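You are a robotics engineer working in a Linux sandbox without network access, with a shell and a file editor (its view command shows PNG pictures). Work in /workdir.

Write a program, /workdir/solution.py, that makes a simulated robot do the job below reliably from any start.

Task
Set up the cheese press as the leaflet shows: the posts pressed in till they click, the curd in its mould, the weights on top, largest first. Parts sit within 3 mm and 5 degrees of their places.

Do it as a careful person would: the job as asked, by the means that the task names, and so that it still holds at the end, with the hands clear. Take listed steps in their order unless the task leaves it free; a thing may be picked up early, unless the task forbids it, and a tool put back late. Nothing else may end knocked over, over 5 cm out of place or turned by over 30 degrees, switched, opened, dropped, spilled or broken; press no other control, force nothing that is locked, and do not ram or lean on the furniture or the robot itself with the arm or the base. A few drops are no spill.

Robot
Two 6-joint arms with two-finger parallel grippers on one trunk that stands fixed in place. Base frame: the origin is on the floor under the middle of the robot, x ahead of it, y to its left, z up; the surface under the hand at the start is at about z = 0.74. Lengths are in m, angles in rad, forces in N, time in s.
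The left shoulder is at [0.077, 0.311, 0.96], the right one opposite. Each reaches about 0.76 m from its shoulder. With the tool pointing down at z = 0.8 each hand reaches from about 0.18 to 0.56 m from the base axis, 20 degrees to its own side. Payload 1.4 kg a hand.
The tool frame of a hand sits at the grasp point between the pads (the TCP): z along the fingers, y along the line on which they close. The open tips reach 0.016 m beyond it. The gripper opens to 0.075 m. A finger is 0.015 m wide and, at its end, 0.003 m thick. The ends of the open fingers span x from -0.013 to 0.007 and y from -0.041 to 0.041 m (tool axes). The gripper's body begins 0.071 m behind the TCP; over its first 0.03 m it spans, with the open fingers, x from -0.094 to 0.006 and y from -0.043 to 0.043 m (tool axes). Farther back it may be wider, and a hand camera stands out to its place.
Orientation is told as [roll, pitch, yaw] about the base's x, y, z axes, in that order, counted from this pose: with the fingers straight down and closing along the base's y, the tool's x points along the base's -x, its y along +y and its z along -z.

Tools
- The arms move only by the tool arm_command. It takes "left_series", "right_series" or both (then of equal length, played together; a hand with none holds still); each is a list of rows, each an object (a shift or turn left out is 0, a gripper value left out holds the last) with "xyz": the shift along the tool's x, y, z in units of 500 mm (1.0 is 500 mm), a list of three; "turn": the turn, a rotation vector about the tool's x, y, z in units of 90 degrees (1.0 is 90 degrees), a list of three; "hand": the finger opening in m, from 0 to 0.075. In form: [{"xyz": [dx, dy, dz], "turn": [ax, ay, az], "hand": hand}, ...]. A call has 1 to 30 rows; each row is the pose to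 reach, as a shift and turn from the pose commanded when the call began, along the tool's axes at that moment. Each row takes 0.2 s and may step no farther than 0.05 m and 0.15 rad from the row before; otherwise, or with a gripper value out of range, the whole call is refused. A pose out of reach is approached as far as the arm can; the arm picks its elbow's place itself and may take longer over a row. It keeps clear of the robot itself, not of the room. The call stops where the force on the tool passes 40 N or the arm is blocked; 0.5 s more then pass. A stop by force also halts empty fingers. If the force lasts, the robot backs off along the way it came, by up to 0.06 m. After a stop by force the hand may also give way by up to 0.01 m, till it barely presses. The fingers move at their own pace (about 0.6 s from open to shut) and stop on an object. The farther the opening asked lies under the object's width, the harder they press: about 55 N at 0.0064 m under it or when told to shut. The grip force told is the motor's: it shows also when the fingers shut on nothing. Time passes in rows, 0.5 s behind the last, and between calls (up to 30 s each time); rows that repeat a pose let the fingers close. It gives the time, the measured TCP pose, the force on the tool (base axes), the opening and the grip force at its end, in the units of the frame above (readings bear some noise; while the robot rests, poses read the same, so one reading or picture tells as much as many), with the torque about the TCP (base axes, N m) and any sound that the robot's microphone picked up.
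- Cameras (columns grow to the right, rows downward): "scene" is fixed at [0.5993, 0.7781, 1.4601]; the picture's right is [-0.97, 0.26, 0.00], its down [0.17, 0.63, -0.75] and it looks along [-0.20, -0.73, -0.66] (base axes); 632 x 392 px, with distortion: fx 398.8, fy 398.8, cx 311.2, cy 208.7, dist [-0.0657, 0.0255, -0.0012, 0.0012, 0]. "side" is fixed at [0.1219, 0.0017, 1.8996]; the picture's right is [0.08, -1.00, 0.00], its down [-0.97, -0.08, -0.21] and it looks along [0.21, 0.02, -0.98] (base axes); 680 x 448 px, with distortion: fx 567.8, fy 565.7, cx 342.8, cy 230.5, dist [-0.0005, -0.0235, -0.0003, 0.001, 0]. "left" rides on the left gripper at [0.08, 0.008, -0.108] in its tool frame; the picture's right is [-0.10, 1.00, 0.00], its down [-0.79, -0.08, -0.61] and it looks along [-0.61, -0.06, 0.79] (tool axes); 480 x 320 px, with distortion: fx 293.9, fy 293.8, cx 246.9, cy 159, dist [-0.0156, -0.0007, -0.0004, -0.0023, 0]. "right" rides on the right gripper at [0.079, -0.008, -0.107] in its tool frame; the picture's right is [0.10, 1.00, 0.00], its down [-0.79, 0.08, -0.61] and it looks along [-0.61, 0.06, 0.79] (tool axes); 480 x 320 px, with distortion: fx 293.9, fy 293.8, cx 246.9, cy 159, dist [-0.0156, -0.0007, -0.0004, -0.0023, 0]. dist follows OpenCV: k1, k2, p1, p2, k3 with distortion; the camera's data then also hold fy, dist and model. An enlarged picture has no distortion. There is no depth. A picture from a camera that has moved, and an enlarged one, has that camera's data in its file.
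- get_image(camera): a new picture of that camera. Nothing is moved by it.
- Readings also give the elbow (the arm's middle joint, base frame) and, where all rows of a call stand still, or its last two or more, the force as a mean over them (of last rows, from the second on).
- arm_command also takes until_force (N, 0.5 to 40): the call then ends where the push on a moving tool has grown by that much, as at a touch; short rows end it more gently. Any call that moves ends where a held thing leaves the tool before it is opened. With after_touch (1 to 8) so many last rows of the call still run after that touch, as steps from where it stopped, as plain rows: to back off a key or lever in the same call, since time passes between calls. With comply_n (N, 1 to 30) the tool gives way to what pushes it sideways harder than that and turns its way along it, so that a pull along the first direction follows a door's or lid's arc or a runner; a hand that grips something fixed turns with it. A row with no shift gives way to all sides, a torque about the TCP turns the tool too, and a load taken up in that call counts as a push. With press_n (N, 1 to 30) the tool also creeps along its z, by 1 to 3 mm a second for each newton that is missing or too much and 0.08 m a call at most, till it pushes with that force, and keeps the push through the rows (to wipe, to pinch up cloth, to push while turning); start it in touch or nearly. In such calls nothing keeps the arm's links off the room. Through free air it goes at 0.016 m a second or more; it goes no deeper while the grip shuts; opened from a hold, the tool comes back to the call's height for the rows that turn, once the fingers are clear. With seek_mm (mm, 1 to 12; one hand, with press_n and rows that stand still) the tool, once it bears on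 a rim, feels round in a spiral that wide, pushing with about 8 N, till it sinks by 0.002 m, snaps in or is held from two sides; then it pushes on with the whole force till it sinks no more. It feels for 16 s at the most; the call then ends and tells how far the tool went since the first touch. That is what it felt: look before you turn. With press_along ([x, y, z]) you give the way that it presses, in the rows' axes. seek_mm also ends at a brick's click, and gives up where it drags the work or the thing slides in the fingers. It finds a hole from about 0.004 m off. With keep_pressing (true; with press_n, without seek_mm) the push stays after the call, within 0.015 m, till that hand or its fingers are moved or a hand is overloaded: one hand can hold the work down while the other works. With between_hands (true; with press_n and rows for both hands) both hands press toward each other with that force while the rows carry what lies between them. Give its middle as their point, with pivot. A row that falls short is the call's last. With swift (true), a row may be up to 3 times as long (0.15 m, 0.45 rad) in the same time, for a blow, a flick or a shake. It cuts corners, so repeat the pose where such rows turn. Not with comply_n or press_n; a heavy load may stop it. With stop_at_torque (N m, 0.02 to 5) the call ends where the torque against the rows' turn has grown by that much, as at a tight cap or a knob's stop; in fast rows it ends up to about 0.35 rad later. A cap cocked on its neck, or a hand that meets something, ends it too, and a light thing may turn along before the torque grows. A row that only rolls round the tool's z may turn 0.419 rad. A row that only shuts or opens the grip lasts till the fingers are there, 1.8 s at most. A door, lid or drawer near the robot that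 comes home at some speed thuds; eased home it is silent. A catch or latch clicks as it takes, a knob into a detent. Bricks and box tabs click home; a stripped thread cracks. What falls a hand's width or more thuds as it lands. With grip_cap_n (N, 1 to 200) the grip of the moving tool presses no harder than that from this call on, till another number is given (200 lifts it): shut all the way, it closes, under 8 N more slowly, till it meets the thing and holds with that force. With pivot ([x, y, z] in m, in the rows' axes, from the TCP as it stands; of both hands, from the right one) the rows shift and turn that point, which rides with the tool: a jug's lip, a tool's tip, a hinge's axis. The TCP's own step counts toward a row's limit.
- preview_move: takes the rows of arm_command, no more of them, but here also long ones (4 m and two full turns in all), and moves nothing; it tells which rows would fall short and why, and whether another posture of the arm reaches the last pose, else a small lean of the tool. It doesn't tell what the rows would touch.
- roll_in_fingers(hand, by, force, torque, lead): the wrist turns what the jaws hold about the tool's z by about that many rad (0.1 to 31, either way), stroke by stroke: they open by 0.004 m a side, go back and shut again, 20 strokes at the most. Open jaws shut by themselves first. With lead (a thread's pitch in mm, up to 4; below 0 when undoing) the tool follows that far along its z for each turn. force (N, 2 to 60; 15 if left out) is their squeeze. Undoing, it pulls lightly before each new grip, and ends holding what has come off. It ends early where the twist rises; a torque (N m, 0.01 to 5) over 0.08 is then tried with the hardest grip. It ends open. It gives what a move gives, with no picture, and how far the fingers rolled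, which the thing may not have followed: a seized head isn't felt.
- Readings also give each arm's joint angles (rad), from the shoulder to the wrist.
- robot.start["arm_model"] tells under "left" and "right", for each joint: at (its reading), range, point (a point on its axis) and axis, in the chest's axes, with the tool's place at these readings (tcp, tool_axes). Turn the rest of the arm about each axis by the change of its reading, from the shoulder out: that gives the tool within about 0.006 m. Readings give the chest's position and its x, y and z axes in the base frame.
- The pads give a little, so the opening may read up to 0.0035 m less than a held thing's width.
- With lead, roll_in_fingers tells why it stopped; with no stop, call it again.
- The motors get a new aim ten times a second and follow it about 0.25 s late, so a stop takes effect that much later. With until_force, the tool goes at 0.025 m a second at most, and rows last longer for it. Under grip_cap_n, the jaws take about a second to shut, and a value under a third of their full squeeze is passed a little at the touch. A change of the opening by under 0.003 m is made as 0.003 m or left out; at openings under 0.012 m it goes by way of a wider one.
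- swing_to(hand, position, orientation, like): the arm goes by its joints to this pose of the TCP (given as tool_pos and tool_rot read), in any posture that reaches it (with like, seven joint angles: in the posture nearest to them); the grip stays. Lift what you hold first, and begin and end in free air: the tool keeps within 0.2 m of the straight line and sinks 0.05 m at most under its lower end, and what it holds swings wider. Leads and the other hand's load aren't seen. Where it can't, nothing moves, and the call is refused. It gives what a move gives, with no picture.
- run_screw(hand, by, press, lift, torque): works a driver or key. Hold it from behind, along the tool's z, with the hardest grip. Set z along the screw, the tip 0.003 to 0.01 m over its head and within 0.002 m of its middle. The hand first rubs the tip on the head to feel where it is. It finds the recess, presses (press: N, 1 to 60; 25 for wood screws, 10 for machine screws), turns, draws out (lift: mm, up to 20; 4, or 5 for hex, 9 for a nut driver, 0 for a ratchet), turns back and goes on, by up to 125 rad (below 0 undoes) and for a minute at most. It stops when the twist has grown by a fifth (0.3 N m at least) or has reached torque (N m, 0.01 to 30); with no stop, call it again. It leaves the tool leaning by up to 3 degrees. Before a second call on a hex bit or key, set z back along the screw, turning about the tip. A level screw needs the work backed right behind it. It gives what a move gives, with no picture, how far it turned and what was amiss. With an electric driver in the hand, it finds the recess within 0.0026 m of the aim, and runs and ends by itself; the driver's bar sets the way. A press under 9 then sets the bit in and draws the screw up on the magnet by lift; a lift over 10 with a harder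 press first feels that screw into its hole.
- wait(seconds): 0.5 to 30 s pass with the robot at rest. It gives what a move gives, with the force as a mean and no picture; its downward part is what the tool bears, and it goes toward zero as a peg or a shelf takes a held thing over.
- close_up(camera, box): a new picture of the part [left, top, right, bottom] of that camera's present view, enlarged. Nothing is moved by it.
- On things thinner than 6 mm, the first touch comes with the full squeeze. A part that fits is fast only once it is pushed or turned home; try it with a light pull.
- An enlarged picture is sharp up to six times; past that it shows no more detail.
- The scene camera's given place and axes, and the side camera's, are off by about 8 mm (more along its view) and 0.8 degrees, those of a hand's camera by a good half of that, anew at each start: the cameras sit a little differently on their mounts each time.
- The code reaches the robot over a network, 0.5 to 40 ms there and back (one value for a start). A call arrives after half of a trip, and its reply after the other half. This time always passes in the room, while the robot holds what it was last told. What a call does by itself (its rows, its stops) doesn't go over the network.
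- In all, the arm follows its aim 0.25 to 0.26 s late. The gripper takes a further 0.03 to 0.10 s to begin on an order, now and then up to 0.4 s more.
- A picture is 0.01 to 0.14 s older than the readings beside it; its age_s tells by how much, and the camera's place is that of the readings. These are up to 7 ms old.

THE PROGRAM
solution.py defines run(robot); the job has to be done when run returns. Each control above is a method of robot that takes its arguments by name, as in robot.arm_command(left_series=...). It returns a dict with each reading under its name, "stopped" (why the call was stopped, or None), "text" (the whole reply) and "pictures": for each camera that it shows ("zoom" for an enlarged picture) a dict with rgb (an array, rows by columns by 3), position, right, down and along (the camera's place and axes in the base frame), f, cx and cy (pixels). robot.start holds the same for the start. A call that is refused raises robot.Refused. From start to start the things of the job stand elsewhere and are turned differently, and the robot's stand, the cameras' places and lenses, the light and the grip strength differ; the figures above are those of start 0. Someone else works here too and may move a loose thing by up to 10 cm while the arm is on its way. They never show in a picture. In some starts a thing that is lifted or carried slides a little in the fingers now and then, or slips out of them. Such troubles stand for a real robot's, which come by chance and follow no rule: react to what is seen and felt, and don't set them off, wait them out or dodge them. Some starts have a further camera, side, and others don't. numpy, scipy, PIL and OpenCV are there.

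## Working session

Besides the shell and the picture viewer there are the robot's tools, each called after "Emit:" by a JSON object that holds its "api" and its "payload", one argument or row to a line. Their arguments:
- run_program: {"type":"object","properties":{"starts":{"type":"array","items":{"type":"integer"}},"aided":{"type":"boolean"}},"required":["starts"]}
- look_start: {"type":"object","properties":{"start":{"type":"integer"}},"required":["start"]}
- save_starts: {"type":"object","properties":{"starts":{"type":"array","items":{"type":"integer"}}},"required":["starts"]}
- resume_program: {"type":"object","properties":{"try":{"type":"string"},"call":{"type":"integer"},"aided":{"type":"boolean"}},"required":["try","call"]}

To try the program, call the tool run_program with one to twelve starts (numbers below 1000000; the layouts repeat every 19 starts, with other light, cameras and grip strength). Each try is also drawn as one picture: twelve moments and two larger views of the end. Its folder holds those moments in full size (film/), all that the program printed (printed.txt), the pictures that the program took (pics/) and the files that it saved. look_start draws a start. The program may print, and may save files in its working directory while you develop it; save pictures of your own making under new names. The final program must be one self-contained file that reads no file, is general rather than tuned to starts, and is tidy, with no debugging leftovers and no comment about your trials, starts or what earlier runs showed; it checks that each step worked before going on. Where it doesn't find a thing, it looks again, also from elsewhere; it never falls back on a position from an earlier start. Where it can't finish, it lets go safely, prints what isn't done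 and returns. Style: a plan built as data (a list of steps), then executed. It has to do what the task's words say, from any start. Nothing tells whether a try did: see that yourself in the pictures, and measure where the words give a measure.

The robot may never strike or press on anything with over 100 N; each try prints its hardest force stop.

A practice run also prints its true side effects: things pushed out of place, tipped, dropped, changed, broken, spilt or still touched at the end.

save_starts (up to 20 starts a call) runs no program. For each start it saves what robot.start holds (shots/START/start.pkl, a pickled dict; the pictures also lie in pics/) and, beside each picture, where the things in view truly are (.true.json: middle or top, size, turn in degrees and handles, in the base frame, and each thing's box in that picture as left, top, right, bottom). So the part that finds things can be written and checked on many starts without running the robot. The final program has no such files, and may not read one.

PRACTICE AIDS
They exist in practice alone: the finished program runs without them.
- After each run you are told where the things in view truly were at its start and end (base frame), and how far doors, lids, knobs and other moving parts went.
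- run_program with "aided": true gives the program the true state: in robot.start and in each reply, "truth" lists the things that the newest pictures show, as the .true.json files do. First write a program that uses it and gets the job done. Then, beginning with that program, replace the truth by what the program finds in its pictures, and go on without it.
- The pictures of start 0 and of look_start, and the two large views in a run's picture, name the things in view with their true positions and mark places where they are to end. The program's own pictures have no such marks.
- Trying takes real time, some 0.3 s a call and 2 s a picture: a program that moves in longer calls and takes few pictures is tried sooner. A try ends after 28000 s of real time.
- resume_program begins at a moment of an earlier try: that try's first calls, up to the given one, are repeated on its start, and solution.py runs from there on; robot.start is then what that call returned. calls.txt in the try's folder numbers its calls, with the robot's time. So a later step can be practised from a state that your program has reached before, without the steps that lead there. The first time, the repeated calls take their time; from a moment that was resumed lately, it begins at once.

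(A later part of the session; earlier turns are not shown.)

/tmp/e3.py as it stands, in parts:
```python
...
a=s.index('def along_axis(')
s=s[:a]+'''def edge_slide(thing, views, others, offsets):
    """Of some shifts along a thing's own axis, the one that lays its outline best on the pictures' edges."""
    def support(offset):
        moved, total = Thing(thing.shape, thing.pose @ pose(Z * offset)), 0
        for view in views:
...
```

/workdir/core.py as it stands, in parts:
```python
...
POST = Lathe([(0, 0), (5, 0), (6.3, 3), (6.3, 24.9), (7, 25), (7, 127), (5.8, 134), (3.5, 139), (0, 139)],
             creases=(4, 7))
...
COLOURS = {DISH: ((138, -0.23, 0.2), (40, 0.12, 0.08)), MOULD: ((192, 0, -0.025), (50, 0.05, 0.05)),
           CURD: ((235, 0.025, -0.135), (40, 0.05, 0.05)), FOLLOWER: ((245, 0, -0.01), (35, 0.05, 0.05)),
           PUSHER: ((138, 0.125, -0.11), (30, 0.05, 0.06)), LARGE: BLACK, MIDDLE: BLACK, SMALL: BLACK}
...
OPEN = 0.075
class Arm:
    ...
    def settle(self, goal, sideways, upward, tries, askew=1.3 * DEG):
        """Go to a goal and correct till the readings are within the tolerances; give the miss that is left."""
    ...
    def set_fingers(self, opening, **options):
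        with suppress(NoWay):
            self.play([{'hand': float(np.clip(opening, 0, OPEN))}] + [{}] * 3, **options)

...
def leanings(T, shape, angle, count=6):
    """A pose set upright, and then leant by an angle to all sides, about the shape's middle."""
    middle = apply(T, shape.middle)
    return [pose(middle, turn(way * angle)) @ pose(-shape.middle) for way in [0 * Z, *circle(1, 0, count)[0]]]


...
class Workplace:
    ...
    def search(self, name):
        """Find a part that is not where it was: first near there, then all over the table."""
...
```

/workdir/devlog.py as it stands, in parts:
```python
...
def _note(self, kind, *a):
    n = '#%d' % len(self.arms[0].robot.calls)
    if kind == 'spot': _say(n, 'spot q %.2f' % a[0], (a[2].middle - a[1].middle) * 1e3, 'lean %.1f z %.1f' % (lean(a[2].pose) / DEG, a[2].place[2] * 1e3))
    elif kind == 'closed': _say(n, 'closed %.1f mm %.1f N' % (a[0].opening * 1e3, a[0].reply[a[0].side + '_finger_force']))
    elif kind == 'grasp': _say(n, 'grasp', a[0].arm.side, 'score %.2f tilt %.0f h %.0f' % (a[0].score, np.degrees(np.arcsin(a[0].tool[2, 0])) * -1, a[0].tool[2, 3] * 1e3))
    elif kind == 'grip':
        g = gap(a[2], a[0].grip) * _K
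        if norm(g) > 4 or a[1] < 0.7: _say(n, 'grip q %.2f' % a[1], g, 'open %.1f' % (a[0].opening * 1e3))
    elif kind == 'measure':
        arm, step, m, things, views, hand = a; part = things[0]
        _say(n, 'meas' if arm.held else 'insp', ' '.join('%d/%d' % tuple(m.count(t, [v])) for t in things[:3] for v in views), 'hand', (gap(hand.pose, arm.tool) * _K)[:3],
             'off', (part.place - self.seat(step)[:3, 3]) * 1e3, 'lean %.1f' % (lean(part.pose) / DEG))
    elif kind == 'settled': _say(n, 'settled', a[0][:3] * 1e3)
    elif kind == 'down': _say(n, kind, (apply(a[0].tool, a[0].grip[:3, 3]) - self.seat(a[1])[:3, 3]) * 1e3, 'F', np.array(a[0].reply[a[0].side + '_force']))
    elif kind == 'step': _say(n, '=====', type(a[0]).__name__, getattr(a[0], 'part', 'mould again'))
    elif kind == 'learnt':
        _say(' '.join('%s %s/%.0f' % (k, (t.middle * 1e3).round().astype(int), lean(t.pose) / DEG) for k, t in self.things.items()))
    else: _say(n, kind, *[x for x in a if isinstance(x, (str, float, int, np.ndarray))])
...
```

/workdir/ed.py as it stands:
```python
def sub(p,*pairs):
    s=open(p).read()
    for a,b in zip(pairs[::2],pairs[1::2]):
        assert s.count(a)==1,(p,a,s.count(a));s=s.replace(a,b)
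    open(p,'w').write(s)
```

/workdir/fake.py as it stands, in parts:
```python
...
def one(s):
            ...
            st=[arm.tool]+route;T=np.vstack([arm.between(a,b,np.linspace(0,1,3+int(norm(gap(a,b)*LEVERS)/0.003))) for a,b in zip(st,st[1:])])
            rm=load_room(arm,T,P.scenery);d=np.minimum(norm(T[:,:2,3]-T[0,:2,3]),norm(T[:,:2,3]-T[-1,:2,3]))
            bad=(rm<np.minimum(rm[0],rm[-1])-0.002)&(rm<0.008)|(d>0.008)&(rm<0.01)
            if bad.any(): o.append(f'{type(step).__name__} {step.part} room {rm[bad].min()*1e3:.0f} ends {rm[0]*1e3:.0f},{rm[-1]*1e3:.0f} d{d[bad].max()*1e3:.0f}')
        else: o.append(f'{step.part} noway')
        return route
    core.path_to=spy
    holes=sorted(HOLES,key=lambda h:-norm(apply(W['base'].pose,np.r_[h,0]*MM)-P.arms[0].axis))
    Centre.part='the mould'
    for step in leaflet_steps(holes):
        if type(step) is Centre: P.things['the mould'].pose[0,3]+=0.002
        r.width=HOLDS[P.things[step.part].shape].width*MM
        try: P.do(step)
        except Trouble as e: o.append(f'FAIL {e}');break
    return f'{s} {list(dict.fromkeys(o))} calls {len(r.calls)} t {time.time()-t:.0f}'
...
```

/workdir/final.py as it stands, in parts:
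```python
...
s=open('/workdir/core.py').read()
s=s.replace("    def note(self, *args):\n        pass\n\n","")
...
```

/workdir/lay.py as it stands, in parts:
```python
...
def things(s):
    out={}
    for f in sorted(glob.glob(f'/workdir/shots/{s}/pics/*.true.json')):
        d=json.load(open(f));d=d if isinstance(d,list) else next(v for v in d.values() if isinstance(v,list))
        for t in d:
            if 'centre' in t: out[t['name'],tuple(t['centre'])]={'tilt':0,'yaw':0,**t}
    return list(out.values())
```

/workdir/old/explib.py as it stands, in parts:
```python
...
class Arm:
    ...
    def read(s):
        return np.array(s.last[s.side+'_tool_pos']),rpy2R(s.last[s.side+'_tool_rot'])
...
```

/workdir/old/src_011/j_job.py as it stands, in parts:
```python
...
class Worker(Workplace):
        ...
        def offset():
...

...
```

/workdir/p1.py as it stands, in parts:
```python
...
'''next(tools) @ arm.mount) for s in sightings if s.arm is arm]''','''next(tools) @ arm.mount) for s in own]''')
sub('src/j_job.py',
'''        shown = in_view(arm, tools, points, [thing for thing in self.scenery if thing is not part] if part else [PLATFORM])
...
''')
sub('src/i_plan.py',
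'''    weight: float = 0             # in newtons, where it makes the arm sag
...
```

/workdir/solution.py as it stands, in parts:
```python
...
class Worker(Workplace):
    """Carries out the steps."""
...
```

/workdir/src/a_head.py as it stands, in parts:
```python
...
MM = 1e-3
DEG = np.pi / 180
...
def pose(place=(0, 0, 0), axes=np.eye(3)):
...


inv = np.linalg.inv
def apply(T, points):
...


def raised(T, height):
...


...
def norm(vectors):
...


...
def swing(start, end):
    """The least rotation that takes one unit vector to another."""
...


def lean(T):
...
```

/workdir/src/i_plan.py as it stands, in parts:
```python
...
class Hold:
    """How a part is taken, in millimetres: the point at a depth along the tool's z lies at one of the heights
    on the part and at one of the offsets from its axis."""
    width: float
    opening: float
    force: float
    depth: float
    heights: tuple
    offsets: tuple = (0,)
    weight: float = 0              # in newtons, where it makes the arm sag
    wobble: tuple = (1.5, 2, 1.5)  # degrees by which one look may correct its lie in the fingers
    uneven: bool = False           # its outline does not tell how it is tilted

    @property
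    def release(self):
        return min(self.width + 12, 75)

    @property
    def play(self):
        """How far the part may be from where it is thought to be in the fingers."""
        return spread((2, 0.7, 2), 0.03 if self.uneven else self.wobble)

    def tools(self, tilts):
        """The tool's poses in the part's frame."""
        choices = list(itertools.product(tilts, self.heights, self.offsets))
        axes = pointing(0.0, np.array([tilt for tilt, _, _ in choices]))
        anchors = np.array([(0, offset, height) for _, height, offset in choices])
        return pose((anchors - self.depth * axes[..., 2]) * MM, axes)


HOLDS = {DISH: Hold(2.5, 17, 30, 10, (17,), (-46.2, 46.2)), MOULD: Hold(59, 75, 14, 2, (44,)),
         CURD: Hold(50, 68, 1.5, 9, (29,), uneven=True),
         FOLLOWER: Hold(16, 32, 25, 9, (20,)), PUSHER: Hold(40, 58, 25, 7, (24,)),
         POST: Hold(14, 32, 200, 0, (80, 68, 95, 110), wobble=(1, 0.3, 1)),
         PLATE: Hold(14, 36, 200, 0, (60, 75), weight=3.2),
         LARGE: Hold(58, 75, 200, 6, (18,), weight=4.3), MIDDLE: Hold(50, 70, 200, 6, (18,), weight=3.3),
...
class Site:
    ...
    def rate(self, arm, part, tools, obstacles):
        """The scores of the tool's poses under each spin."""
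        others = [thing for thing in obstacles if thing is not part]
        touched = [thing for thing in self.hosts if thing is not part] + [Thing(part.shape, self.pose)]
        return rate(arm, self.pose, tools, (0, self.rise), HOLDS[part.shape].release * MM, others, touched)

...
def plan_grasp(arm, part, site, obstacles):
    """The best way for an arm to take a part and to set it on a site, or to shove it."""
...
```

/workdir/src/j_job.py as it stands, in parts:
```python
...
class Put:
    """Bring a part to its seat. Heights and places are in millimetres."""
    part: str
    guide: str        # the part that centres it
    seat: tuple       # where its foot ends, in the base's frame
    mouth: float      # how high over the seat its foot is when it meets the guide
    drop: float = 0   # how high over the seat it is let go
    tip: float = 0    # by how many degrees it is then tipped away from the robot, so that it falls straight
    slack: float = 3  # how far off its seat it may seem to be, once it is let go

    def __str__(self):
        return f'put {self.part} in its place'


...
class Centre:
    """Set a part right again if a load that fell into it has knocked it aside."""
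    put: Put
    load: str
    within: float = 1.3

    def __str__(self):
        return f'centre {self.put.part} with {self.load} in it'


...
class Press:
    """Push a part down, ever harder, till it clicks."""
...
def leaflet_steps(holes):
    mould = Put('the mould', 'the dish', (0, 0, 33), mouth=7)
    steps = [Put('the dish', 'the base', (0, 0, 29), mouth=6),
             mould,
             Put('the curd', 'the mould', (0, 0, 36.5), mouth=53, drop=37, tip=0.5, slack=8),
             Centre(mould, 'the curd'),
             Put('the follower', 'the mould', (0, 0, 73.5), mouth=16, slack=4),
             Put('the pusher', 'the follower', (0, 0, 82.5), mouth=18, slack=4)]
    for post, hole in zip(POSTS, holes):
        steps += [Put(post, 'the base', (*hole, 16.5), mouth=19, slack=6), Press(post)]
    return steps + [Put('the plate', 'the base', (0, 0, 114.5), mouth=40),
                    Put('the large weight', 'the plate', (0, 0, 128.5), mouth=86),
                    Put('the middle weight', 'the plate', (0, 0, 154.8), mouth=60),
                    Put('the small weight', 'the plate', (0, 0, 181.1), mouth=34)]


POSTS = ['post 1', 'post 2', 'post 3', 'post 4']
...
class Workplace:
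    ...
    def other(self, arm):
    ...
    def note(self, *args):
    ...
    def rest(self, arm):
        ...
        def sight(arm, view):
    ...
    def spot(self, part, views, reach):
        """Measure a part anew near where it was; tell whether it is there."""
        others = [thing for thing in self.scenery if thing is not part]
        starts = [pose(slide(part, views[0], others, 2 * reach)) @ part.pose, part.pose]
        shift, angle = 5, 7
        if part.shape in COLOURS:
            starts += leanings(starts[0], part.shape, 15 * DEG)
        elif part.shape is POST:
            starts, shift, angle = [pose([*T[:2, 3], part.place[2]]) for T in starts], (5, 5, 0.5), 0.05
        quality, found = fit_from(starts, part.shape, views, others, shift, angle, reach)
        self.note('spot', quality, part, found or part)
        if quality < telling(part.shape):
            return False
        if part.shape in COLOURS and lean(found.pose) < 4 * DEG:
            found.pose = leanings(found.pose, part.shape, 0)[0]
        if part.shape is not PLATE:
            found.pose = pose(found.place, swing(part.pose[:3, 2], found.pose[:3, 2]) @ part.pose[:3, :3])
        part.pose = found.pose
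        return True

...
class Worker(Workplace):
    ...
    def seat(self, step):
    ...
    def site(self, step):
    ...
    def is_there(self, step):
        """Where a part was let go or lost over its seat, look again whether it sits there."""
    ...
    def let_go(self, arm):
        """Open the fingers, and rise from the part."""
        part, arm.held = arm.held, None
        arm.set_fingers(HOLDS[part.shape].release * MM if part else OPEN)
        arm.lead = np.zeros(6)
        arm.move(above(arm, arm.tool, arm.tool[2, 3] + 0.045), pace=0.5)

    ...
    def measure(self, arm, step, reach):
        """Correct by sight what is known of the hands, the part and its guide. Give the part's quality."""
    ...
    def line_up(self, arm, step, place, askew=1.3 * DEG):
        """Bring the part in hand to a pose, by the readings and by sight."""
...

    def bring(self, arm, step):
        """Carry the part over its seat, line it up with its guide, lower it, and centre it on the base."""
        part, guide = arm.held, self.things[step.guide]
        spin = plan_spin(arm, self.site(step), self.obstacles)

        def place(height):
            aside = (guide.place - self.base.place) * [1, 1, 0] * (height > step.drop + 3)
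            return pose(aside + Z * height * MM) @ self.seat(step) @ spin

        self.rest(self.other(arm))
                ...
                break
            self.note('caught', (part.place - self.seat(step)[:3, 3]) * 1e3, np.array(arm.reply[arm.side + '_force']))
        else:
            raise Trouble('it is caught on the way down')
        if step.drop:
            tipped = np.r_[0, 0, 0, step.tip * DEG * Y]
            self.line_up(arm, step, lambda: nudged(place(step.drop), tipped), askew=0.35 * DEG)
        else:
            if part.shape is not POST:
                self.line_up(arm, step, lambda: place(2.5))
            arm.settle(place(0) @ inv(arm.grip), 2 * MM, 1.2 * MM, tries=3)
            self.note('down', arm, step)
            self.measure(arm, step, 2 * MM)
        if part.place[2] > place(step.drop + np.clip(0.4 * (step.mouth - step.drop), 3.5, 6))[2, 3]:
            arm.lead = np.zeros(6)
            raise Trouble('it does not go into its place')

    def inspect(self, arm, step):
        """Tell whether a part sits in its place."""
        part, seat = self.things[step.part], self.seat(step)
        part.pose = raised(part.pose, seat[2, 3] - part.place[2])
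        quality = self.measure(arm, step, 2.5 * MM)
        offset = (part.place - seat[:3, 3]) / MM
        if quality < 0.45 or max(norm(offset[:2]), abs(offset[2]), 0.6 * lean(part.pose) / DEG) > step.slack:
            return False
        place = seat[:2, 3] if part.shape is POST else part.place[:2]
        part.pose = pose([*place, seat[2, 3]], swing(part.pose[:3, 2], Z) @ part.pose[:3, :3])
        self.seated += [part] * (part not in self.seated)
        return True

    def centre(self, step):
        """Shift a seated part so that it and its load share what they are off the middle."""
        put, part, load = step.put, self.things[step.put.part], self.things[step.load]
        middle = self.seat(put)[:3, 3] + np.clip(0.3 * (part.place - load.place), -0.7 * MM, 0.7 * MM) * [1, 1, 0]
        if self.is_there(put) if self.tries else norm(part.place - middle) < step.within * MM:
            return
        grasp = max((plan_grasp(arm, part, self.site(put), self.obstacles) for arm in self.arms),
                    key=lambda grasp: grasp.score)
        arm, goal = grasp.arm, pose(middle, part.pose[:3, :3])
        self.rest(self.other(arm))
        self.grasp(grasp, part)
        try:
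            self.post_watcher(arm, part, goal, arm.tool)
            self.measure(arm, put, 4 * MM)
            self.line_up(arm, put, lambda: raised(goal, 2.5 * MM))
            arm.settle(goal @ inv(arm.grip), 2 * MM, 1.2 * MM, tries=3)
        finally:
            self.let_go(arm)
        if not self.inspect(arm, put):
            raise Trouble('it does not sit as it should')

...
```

View /workdir/start0/pics/000_side.png

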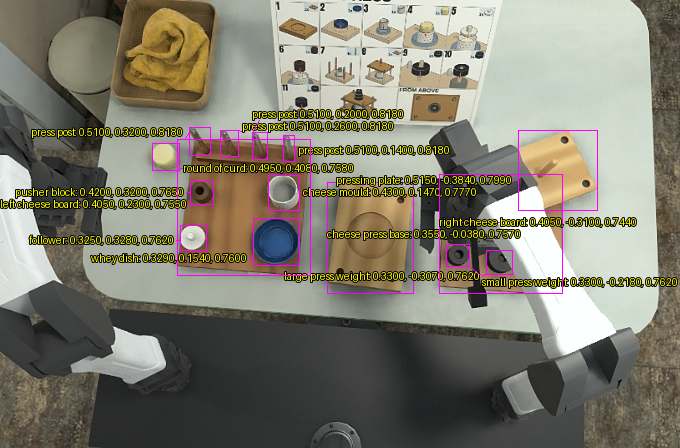

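```bash
cd /workdir; cat > e4.py <<'E'
from ed import sub
sub('src/j_job.py',
'''    """Set a part right again if a load that fell into it has knocked it aside."""
    put: Put
    load: str
    within: float = 1.3

    def __str__(self):
        return f'centre {self.put.part} with {self.load} in it'
''','''    """Set a seated part right if it, or a load that has fallen into it, is too far off the middle."""
    put: Put
    load: str = ''
    within: float = 2

    def __str__(self):
        return f'centre {self.put.part}'
''',
'''    mould = Put('the mould', 'the dish', (0, 0, 33), mouth=7)
    steps = [Put('the dish', 'the base', (0, 0, 29), mouth=6),
             mould,
             Put('the curd', 'the mould', (0, 0, 36.5), mouth=53, drop=37, tip=0.5, slack=8),
             Centre(mould, 'the curd'),
             Put('the follower', 'the mould', (0, 0, 73.5), mouth=16, slack=4),
             Put('the pusher', 'the follower', (0, 0, 82.5), mouth=18, slack=4)]
    for post, hole in zip(POSTS, holes):
        steps += [Put(post, 'the base', (*hole, 16.5), mouth=19, slack=6), Press(post)]
    return steps + [Put('the plate', 'the base', (0, 0, 114.5), mouth=40),
                    Put('the large weight', 'the plate', (0, 0, 128.5), mouth=86),
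                    Put('the middle weight', 'the plate', (0, 0, 154.8), mouth=60),
                    Put('the small weight', 'the plate', (0, 0, 181.1), mouth=34)]
''','''    def stacked(part, guide, height, mouth):
        put = Put(part, guide, (0, 0, height), mouth)
        return put, Centre(put)

    def posted(part, hole):
        return Put(part, 'the base', (*hole, 16.5), mouth=19, slack=6), Press(part)

    mould = Put('the mould', 'the dish', (0, 0, 33.6), mouth=6.5)
    return [Put('the dish', 'the base', (0, 0, 29.4), mouth=6),
            mould,
            Put('the curd', 'the mould', (0, 0, 37), mouth=52.5, drop=36.5, tip=0.5, slack=8),
            Centre(mould, load='the curd'),
            *stacked('the follower', 'the mould', 74.7, mouth=15),
            *stacked('the pusher', 'the follower', 83.3, mouth=18),
            *itertools.chain(*map(posted, POSTS, holes)),
            *stacked('the plate', 'the base', 115.9, mouth=39),
            *stacked('the large weight', 'the plate', 129.1, mouth=86.5),
            *stacked('the middle weight', 'the plate', 155.9, mouth=60),
            *stacked('the small weight', 'the plate', 182.5, mouth=33.5)]
''',
"    slack: float = 3  # how far","    slack: float = 4  # how far",
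'''        if part.shape in COLOURS:
            starts += leanings(starts[0], part.shape, 15 * DEG)
        elif part.shape is POST:
            starts, shift, angle = [pose([*T[:2, 3], part.place[2]]) for T in starts], (5, 5, 0.5), 0.05
''','''        if part.shape is POST or part in self.seated:
            starts, shift, angle = [stood(T, [*T[:2, 3], part.place[2]]) for T in starts], (5, 5, 0.5), 0.05
        elif part.shape in COLOURS:
            starts += leanings(starts[0], part.shape, 15 * DEG)
''',
'''            if part.shape is not POST:
                self.line_up(arm, step, lambda: place(2.5))
            arm.settle(place(0) @ inv(arm.grip), 2 * MM, 1.2 * MM, tries=3)
            self.note('down', arm, step)
            self.measure(arm, step, 2 * MM)
''','''            self.land(arm, step, place(0))
''',
'''    def bring(self, arm, step):
''','''    def land(self, arm, step, place):
        """Lower the part in hand the last few millimetres to a pose, and once more if it strays on the way."""
        part = arm.held
        for _ in range(3):
            if part.shape is not POST:
                self.line_up(arm, step, lambda: raised(place, 2.2 * MM))
            arm.settle(raised(place, 0.4 * MM) @ inv(arm.grip), 2 * MM, 1.2 * MM, tries=3)
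            self.note('down', arm, step)
            self.measure(arm, step, 2 * MM)
            if part.shape is POST or norm((part.place - place[:3, 3])[:2]) < 1.4 * MM:
                break

    def bring(self, arm, step):
''',
'''        """Tell whether a part sits in its place."""
''','''        """Tell whether a part sits in its place. One that has fallen deep into its guide may show to one camera
        only, and is then placed by its height along that line of sight."""
''',
'''        place = seat[:2, 3] if part.shape is POST else part.place[:2]
        part.pose = pose([*place, seat[2, 3]], swing(part.pose[:3, 2], Z) @ part.pose[:3, :3])
''','''        sight = part.middle - apply(arm.tool, arm.mount[:3, 3]) if step.drop else Z
        middle = seat[:3, 3] if part.shape is POST else part.middle - sight / sight[2] * offset[2] * MM
        part.pose = stood(part.pose, [*middle[:2], seat[2, 3]])
''',
'''        """Shift a seated part so that it and its load share what they are off the middle."""
        put, part, load = step.put, self.things[step.put.part], self.things[step.load]
        middle = self.seat(put)[:3, 3] + np.clip(0.3 * (part.place - load.place), -0.7 * MM, 0.7 * MM) * [1, 1, 0]
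        if self.is_there(put) if self.tries else norm(part.place - middle) < step.within * MM:
            return
        grasp = max((plan_grasp(arm, part, self.site(put), self.obstacles) for arm in self.arms),
                    key=lambda grasp: grasp.score)
        arm, goal = grasp.arm, pose(middle, part.pose[:3, :3])
        self.rest(self.other(arm))
''','''        """Shift a seated part to the middle. With a load in it, the two share what they are off each other."""
        put, part = step.put, self.things[step.put.part]
        if self.tries:
            return self.put(put)
        middle = self.seat(put)[:3, 3]
        askew = (self.things[step.load or put.part].place - part.place) * [1, 1, 0]
        for _ in range(2):
            if max(norm(part.place - middle), norm(part.place + askew - middle)) > step.within * MM:
                self.shift(put, pose(middle - 0.42 * askew, part.pose[:3, :3]))

    def shift(self, put, goal):
        """Take hold of a seated part anew, and move it a little."""
        part = self.things[put.part]
        grasp = max((plan_grasp(arm, part, self.site(put), self.obstacles) for arm in self.arms),
                    key=lambda grasp: grasp.score)
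        arm = grasp.arm
        self.rest(self.other(arm))
''',
'''            self.line_up(arm, put, lambda: raised(goal, 2.5 * MM))
            arm.settle(goal @ inv(arm.grip), 2 * MM, 1.2 * MM, tries=3)
''','''            self.land(arm, put, goal)
''',
"arm.set_fingers(HOLDS[part.shape].release * MM if part else OPEN)","arm.set_fingers(HOLDS[part.shape].opening * MM if part else OPEN)")
sub('src/i_plan.py','''    @property
    def release(self):
        return min(self.width + 12, 75)

''','',"HOLDS[part.shape].release * MM","HOLDS[part.shape].opening * MM")
E
python e4.py; cat src/a_head.py; grep -n "swing(.*, Z)" src/*.py
```

```text
"""Set up the cheese press in the order that its leaflet shows.

Each arm first calibrates its joints and its camera on the press's base. The
parts are found by fitting their outlines to the hand cameras' pictures. One
hand then brings a part to its seat while the other watches from the side.
Lengths are in metres and angles in radians; shapes are written in millimetres.
"""
import copy
import itertools
from contextlib import contextmanager, suppress
from dataclasses import dataclass
from functools import lru_cache
from operator import itemgetter

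import cv2
import numpy as np
from scipy.optimize import least_squares
from scipy.spatial import ConvexHull
from scipy.spatial.transform import Rotation

MM = 1e-3
DEG = np.pi / 180
X, Y, Z = np.eye(3)
by_score = itemgetter(0)


class Trouble(Exception):
    """A step did not go as it should."""


class NotFound(Trouble):
    """A part is nowhere on the table."""


class NoWay(Trouble):
    """An arm cannot get to a pose without coming too near to something."""


class Stopped(Trouble):
    """An arm met too much force."""


# ---------------------------------------------------------------- poses

def turn(vector):
    """The rotation matrix of a rotation vector, or of each of many."""
    vector = np.asarray(vector, float)
    if vector.ndim == 1:
        return cv2.Rodrigues(vector)[0]
    return Rotation.from_rotvec(vector.reshape(-1, 3)).as_matrix().reshape(vector.shape + (3,))


def about(axis, angle):
    return turn(np.multiply.outer(angle, axis))


def pose(place=(0, 0, 0), axes=np.eye(3)):
    place, axes = np.asarray(place, float), np.asarray(axes, float)
    T = np.zeros(np.broadcast_shapes(place.shape[:-1], axes.shape[:-2]) + (4, 4))
    T[..., :3, :3], T[..., :3, 3], T[..., 3, 3] = axes, place, 1
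    return T


inv = np.linalg.inv


def apply(T, points):
    points = np.asarray(points, float)
    if T.ndim == 2:
        return points @ T[:3, :3].T + T[:3, 3]
    return points @ np.swapaxes(T[..., :3, :3], -1, -2) + T[..., None, :3, 3]


def raised(T, height):
    return pose(np.multiply.outer(height, Z)) @ T


def nudged(T, change):
    """T shifted by change[:3] and turned about its own origin by change[3:]."""
    return pose(T[:3, 3] + change[:3], turn(change[3:]) @ T[:3, :3])


def gap(T, origin):
    """The change that nudges origin to T."""
    turned = Rotation.from_matrix(T[:3, :3] @ origin[:3, :3].T).as_rotvec()
    return np.r_[T[:3, 3] - origin[:3, 3], turned]


def norm(vectors):
    return np.linalg.norm(vectors, axis=-1)


def unit(vector):
    return vector / (norm(vector) + 1e-12)


def swing(start, end):
    """The least rotation that takes one unit vector to another."""
    axis = np.cross(start, end)
    return turn(unit(axis) * np.arctan2(norm(axis), start @ end))


def lean(T):
    return np.arccos(np.clip(T[2, 2], -1, 1))


def spread(shift, angle):
    """Six standard deviations from millimetres and degrees, each one number or three."""
    return np.r_[np.ones(3) * shift * MM, np.ones(3) * angle * DEG]
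```

```bash
cd /workdir; grep -n -A8 "^def leanings\|^def fit_from\|^def telling" src/g_find.py; cat > t44.py <<'E'
import sys,glob,numpy as np,re
R={}
for run in sorted(sum([glob.glob('runs/'+p+'_*') for p in sys.argv[1:]],[])):
    try: L=open(run+'/notes.txt').read().split('\n')
    except: continue
    for l in L:
        if '=====' in l: step=l.split('=====')[1].split()[-1 if 'weight' not in l else -2]
        m=re.search(r'off \[(.*?)\] lean (\S+)',l)
        if m and ' insp ' in l: R.setdefault('post' if step.isdigit() else step,[]).append([*map(float,m.group(1).split()),float(m.group(2))])
np.set_printoptions(precision=1,suppress=True)
for k,r in R.items():
    r=np.array(r);print(k,len(r),'xy',np.percentile(np.hypot(r[:,0],r[:,1]),[50,90,99,100]),'z',np.percentile(r[:,2],[0,1,50,99,100]),'lean',np.percentile(r[:,3],[50,90,99,100]))
E
python t44.py 031 032 033 034
```

```text
117:def telling(shape):
118-    """The quality of a fit that shows a part to be there. The white follower and the bright posts have faint edges."""
119-    return 0.5 if shape in (FOLLOWER, POST) else 0.62
120-
121-
122:def fit_from(starts, shape, views, others, shift, angle, reach):
123-    """Fit a shape from each of some poses; give the best quality and its thing. The first one's lean is favoured."""
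124-    best = 0, None
125-    for start in starts:
126-        thing, copies = Thing(shape, start), [copy.copy(view) for view in views]
127-        play = [Freedom([view], view.pose, spread(1, 0.15)) for view in copies[1:]]
128-        match = fit([thing], copies, [loose(thing, shift, angle)] + play, others, reach)
129-        otherwise = lean(inv(starts[0]) @ thing.pose) > 5 * DEG
130-        best = max(best, (match.quality(thing) - 0.04 * otherwise, thing), key=by_score)
--
136:def leanings(T, shape, angle, count=6):
137-    """A pose set upright, and then leant by an angle to all sides, about the shape's middle."""
138-    middle = apply(T, shape.middle)
139-    return [pose(middle, turn(way * angle)) @ pose(-shape.middle) for way in [0 * Z, *circle(1, 0, count)[0]]]
140-
141-
142-def standing(shape, views, others):
143-    """For each place where a round part may stand or lean, the poses to fit it from."""
144-    level = BOARD - 0.003
dish 35 xy [0.7 1.  1.2 1.2] z [0.2 0.2 0.4 0.5 0.5] lean [0.2 0.3 0.6 0.7]
mould 32 xy [0.8 1.3 2.  2.2] z [0.2 0.2 0.6 1.1 1.1] lean [0.2 0.4 1.  1.2]
curd 31 xy [1.8 2.8 4.1 4.3] z [-3.4 -3.3 -0.6  0.6  0.6] lean [2.4 3.1 4.2 4.4]
follower 31 xy [0.9 1.6 1.8 1.8] z [0.9 0.9 1.2 1.5 1.5] lean [0.4 0.6 0.8 0.8]
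pusher 29 xy [0.9 1.8 2.4 2.5] z [0.2 0.2 0.9 1.3 1.3] lean [0.4 1.  2.6 2.9]
post 117 xy [0.7 1.7 3.7 6.5] z [-5.4 -1.8  0.6  1.6  2.5] lean [0.4 0.8 2.8 3.2]
plate 29 xy [1.2 2.  2.3 2.3] z [0.4 0.5 1.3 1.8 1.8] lean [0.2 0.3 0.5 0.6]
large 28 xy [0.7 1.6 2.4 2.6] z [0.  0.1 0.7 1.  1. ] lean [1.4 1.8 1.9 1.9]
middle 29 xy [1.1 2.5 3.5 3.5] z [0.2 0.3 1.  1.5 1.5] lean [1.3 1.8 1.9 1.9]
small 27 xy [1.3 2.1 2.2 2.2] z [0.9 0.9 1.5 1.7 1.7] lean [0.7 2.2 2.4 2.5]
again 15 xy [0.7 1.2 1.8 1.8] z [0.1 0.1 0.6 1.  1. ] lean [0.2 0.5 0.5 0.5]
```

```bash
cd /workdir; cat > e5.py <<'E'
from ed import sub
sub('src/j_job.py',
"    slack: float = 4  # how far off its seat it may seem to be, once it is let go","    slack: float = 3  # how far off its seat it may seem to be, once it is let go; sideways by a third more",
"max(norm(offset[:2]), abs(offset[2]), 0.6 * lean(part.pose) / DEG) > step.slack","max(0.75 * norm(offset[:2]), abs(offset[2]), 0.6 * lean(part.pose) / DEG) > step.slack",
'''        if self.tries:
            return self.put(put)
''','''        if self.tries:
            self.seated = [thing for thing in self.seated if thing is not part]
            return self.put(put)
''',
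"mouth=19, slack=6)","mouth=19, slack=5.5)","tip=0.5, slack=8)","tip=0.5, slack=7)")
sub('src/a_head.py','''def spread(''','''def stood(T, place):
    """T set upright at a place."""
    return pose(place, swing(T[:3, 2], Z) @ T[:3, :3])


def spread(''')
sub('fake.py',"    Centre.part='the mould'\n","    Centre.part=property(lambda s:s.put.part)\n","P.things['the mould'].pose[0,3]+=0.002","P.things[step.part].pose[0,3]+=0.0025")
sub('devlog.py',"getattr(a[0], 'part', 'mould again'))","getattr(a[0], 'part', None) or a[0].put.part)")
E
python e5.py; python build.py; OMP_NUM_THREADS=1 timeout 570 python fake.py 'range(19)' | cut -c1-330; python final.py | tail -1
```

```text
0 ['Pr0.9/10', 'Pl0.9/20', 'post 3 noway', 'Pr1.0/10', 'Pl0.9/10'] calls 481 t 45
1 ['Pr0.9/10', 'Pl0.9/10', 'Pl0.7/-5', 'Pl0.9/5', 'the middle weight noway', 'the small weight noway'] calls 478 t 50
2 ['Pr0.9/25', 'Pr0.9/10', 'Pl0.9/15', 'Pl0.9/10'] calls 495 t 37
3 ['the curd staged [420. 280. 750.]', 'Pr1.0/10', 'Pr0.9/15', 'post 3 noway', 'Pr0.9/10'] calls 539 t 45
4 ['Pr0.9/10', 'post 2 noway', 'Pl0.9/10'] calls 478 t 47
5 ['Pr0.9/20', 'Pl0.9/25', 'Pr0.9/10', 'Pl0.9/10'] calls 484 t 38
6 ['the curd staged [400. 280. 750.]', 'Pr0.8/40', 'Pl0.8/35', 'Pr0.9/20', 'Pl0.9/15', 'the middle weight g0.3'] calls 540 t 30
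7 ['Pr0.9/20', 'Pr0.9/10', 'Pl0.9/20', 'Pl0.9/10'] calls 477 t 42
8 ['the curd staged [400. 280. 750.]', 'Pr0.9/15', 'Pr0.9/10', 'Pl0.9/15', 'Pl0.9/10'] calls 526 t 41
9 ['Pl0.9/10', 'Pr0.9/10', 'Pl1.0/10'] calls 481 t 48
10 ['Pr0.9/25', 'Pl0.9/30', 'Pl0.9/10'] calls 478 t 50
11 ['Pr0.9/30', 'Pr0.9/10', 'Pl0.9/20', 'Pl0.9/10', 'the middle weight g0.5'] calls 492 t 47
12 ['Pr0.9/15', 'Pl0.9/20', 'post 3 noway', 'Pr1.0/10', 'Pl0.9/10'] calls 477 t 77
13 ['Pr0.9/20', 'Pr0.9/10', 'Pl0.9/20', 'Pl0.9/10'] calls 480 t 60
14 ['Pr0.9/10', 'Pr0.9/15', 'Pr0.9/5', 'Pl0.9/10'] calls 482 t 61
15 ['Pl0.9/25', 'Pl0.9/10', 'the middle weight staged [ 400. -280.  750.]'] calls 494 t 48
16 ['the curd staged [380. 300. 750.]', 'the pusher noway', 'Pl0.9/10', 'Pl1.0/10', 'Pl0.9/-0', 'the large weight noway', 'the small weight noway'] calls 528 t 53
17 ['Pr0.9/10', 'Pr0.9/15', 'post 3 noway', 'Pr1.0/10'] calls 480 t 49
18 ['Pr0.9/30', 'Pr0.9/10', 'Pl0.9/25', 'Pl0.9/10', 'the large weight g0.3'] calls 479 t 37
long: [] lines 2183
```

```bash
cd /workdir; grep -n "def land\|def shift\|def centre\|def stood\|release" src/*.py; cat build.py; cat force.py; cat > tight.py <<'E'
_run2 = run
def run(robot):
    if int(abs(robot.start['left_tool_pos'][0]) * 1e4) % 3 == 0:
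        print('forced centring')
        _centre = Worker.centre
        def centre(self, step):
            if not self.tries: self.shift(step.put, pose(self.seat(step.put)[:3, 3] + [1.6 * MM, -1.6 * MM, 0], self.things[step.put.part].pose[:3, :3]))
            return _centre(self, Centre(step.put, step.load, 1.5))
        Worker.centre = centre
    _run2(robot)
E
python build.py devlog.py tight.py; tail -14 solution.py
```

```text
src/a_head.py:107:def stood(T, place):
src/g_find.py:46:def shifted(image, shift):
src/j_job.py:556:    def land(self, arm, step, place):
src/j_job.py:613:    def centre(self, step):
src/j_job.py:625:    def shift(self, put, goal):
import glob,sys
parts=sorted(glob.glob('/workdir/src/[a-y]_*.py'))
text=''.join(open(p).read() for p in parts)
open('/workdir/core.py','w').write(text.rstrip()+'\n')
for extra in sys.argv[1:]: text+='\n\n'+open(extra).read()
open('/workdir/solution.py','w').write(text.rstrip()+'\n')
_ls = leaflet_steps
def leaflet_steps(h): return [Centre(s.put, s.load, 0) if type(s) is Centre else s for s in _ls(h)]
        print('calls', len(r.calls), 'real', round(_time.time() - t), 'cpu', round(_time.process_time() - c))
        _pickle.dump({'start': r.start, 'calls': r.calls}, open('log.pkl', 'wb'))


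_run2 = run
def run(robot):
    if int(abs(robot.start['left_tool_pos'][0]) * 1e4) % 3 == 0:
        print('forced centring')
        _centre = Worker.centre
        def centre(self, step):
            if not self.tries: self.shift(step.put, pose(self.seat(step.put)[:3, 3] + [1.6 * MM, -1.6 * MM, 0], self.things[step.put.part].pose[:3, :3]))
            return _centre(self, Centre(step.put, step.load, 1.5))
        Worker.centre = centre
    _run2(robot)
```

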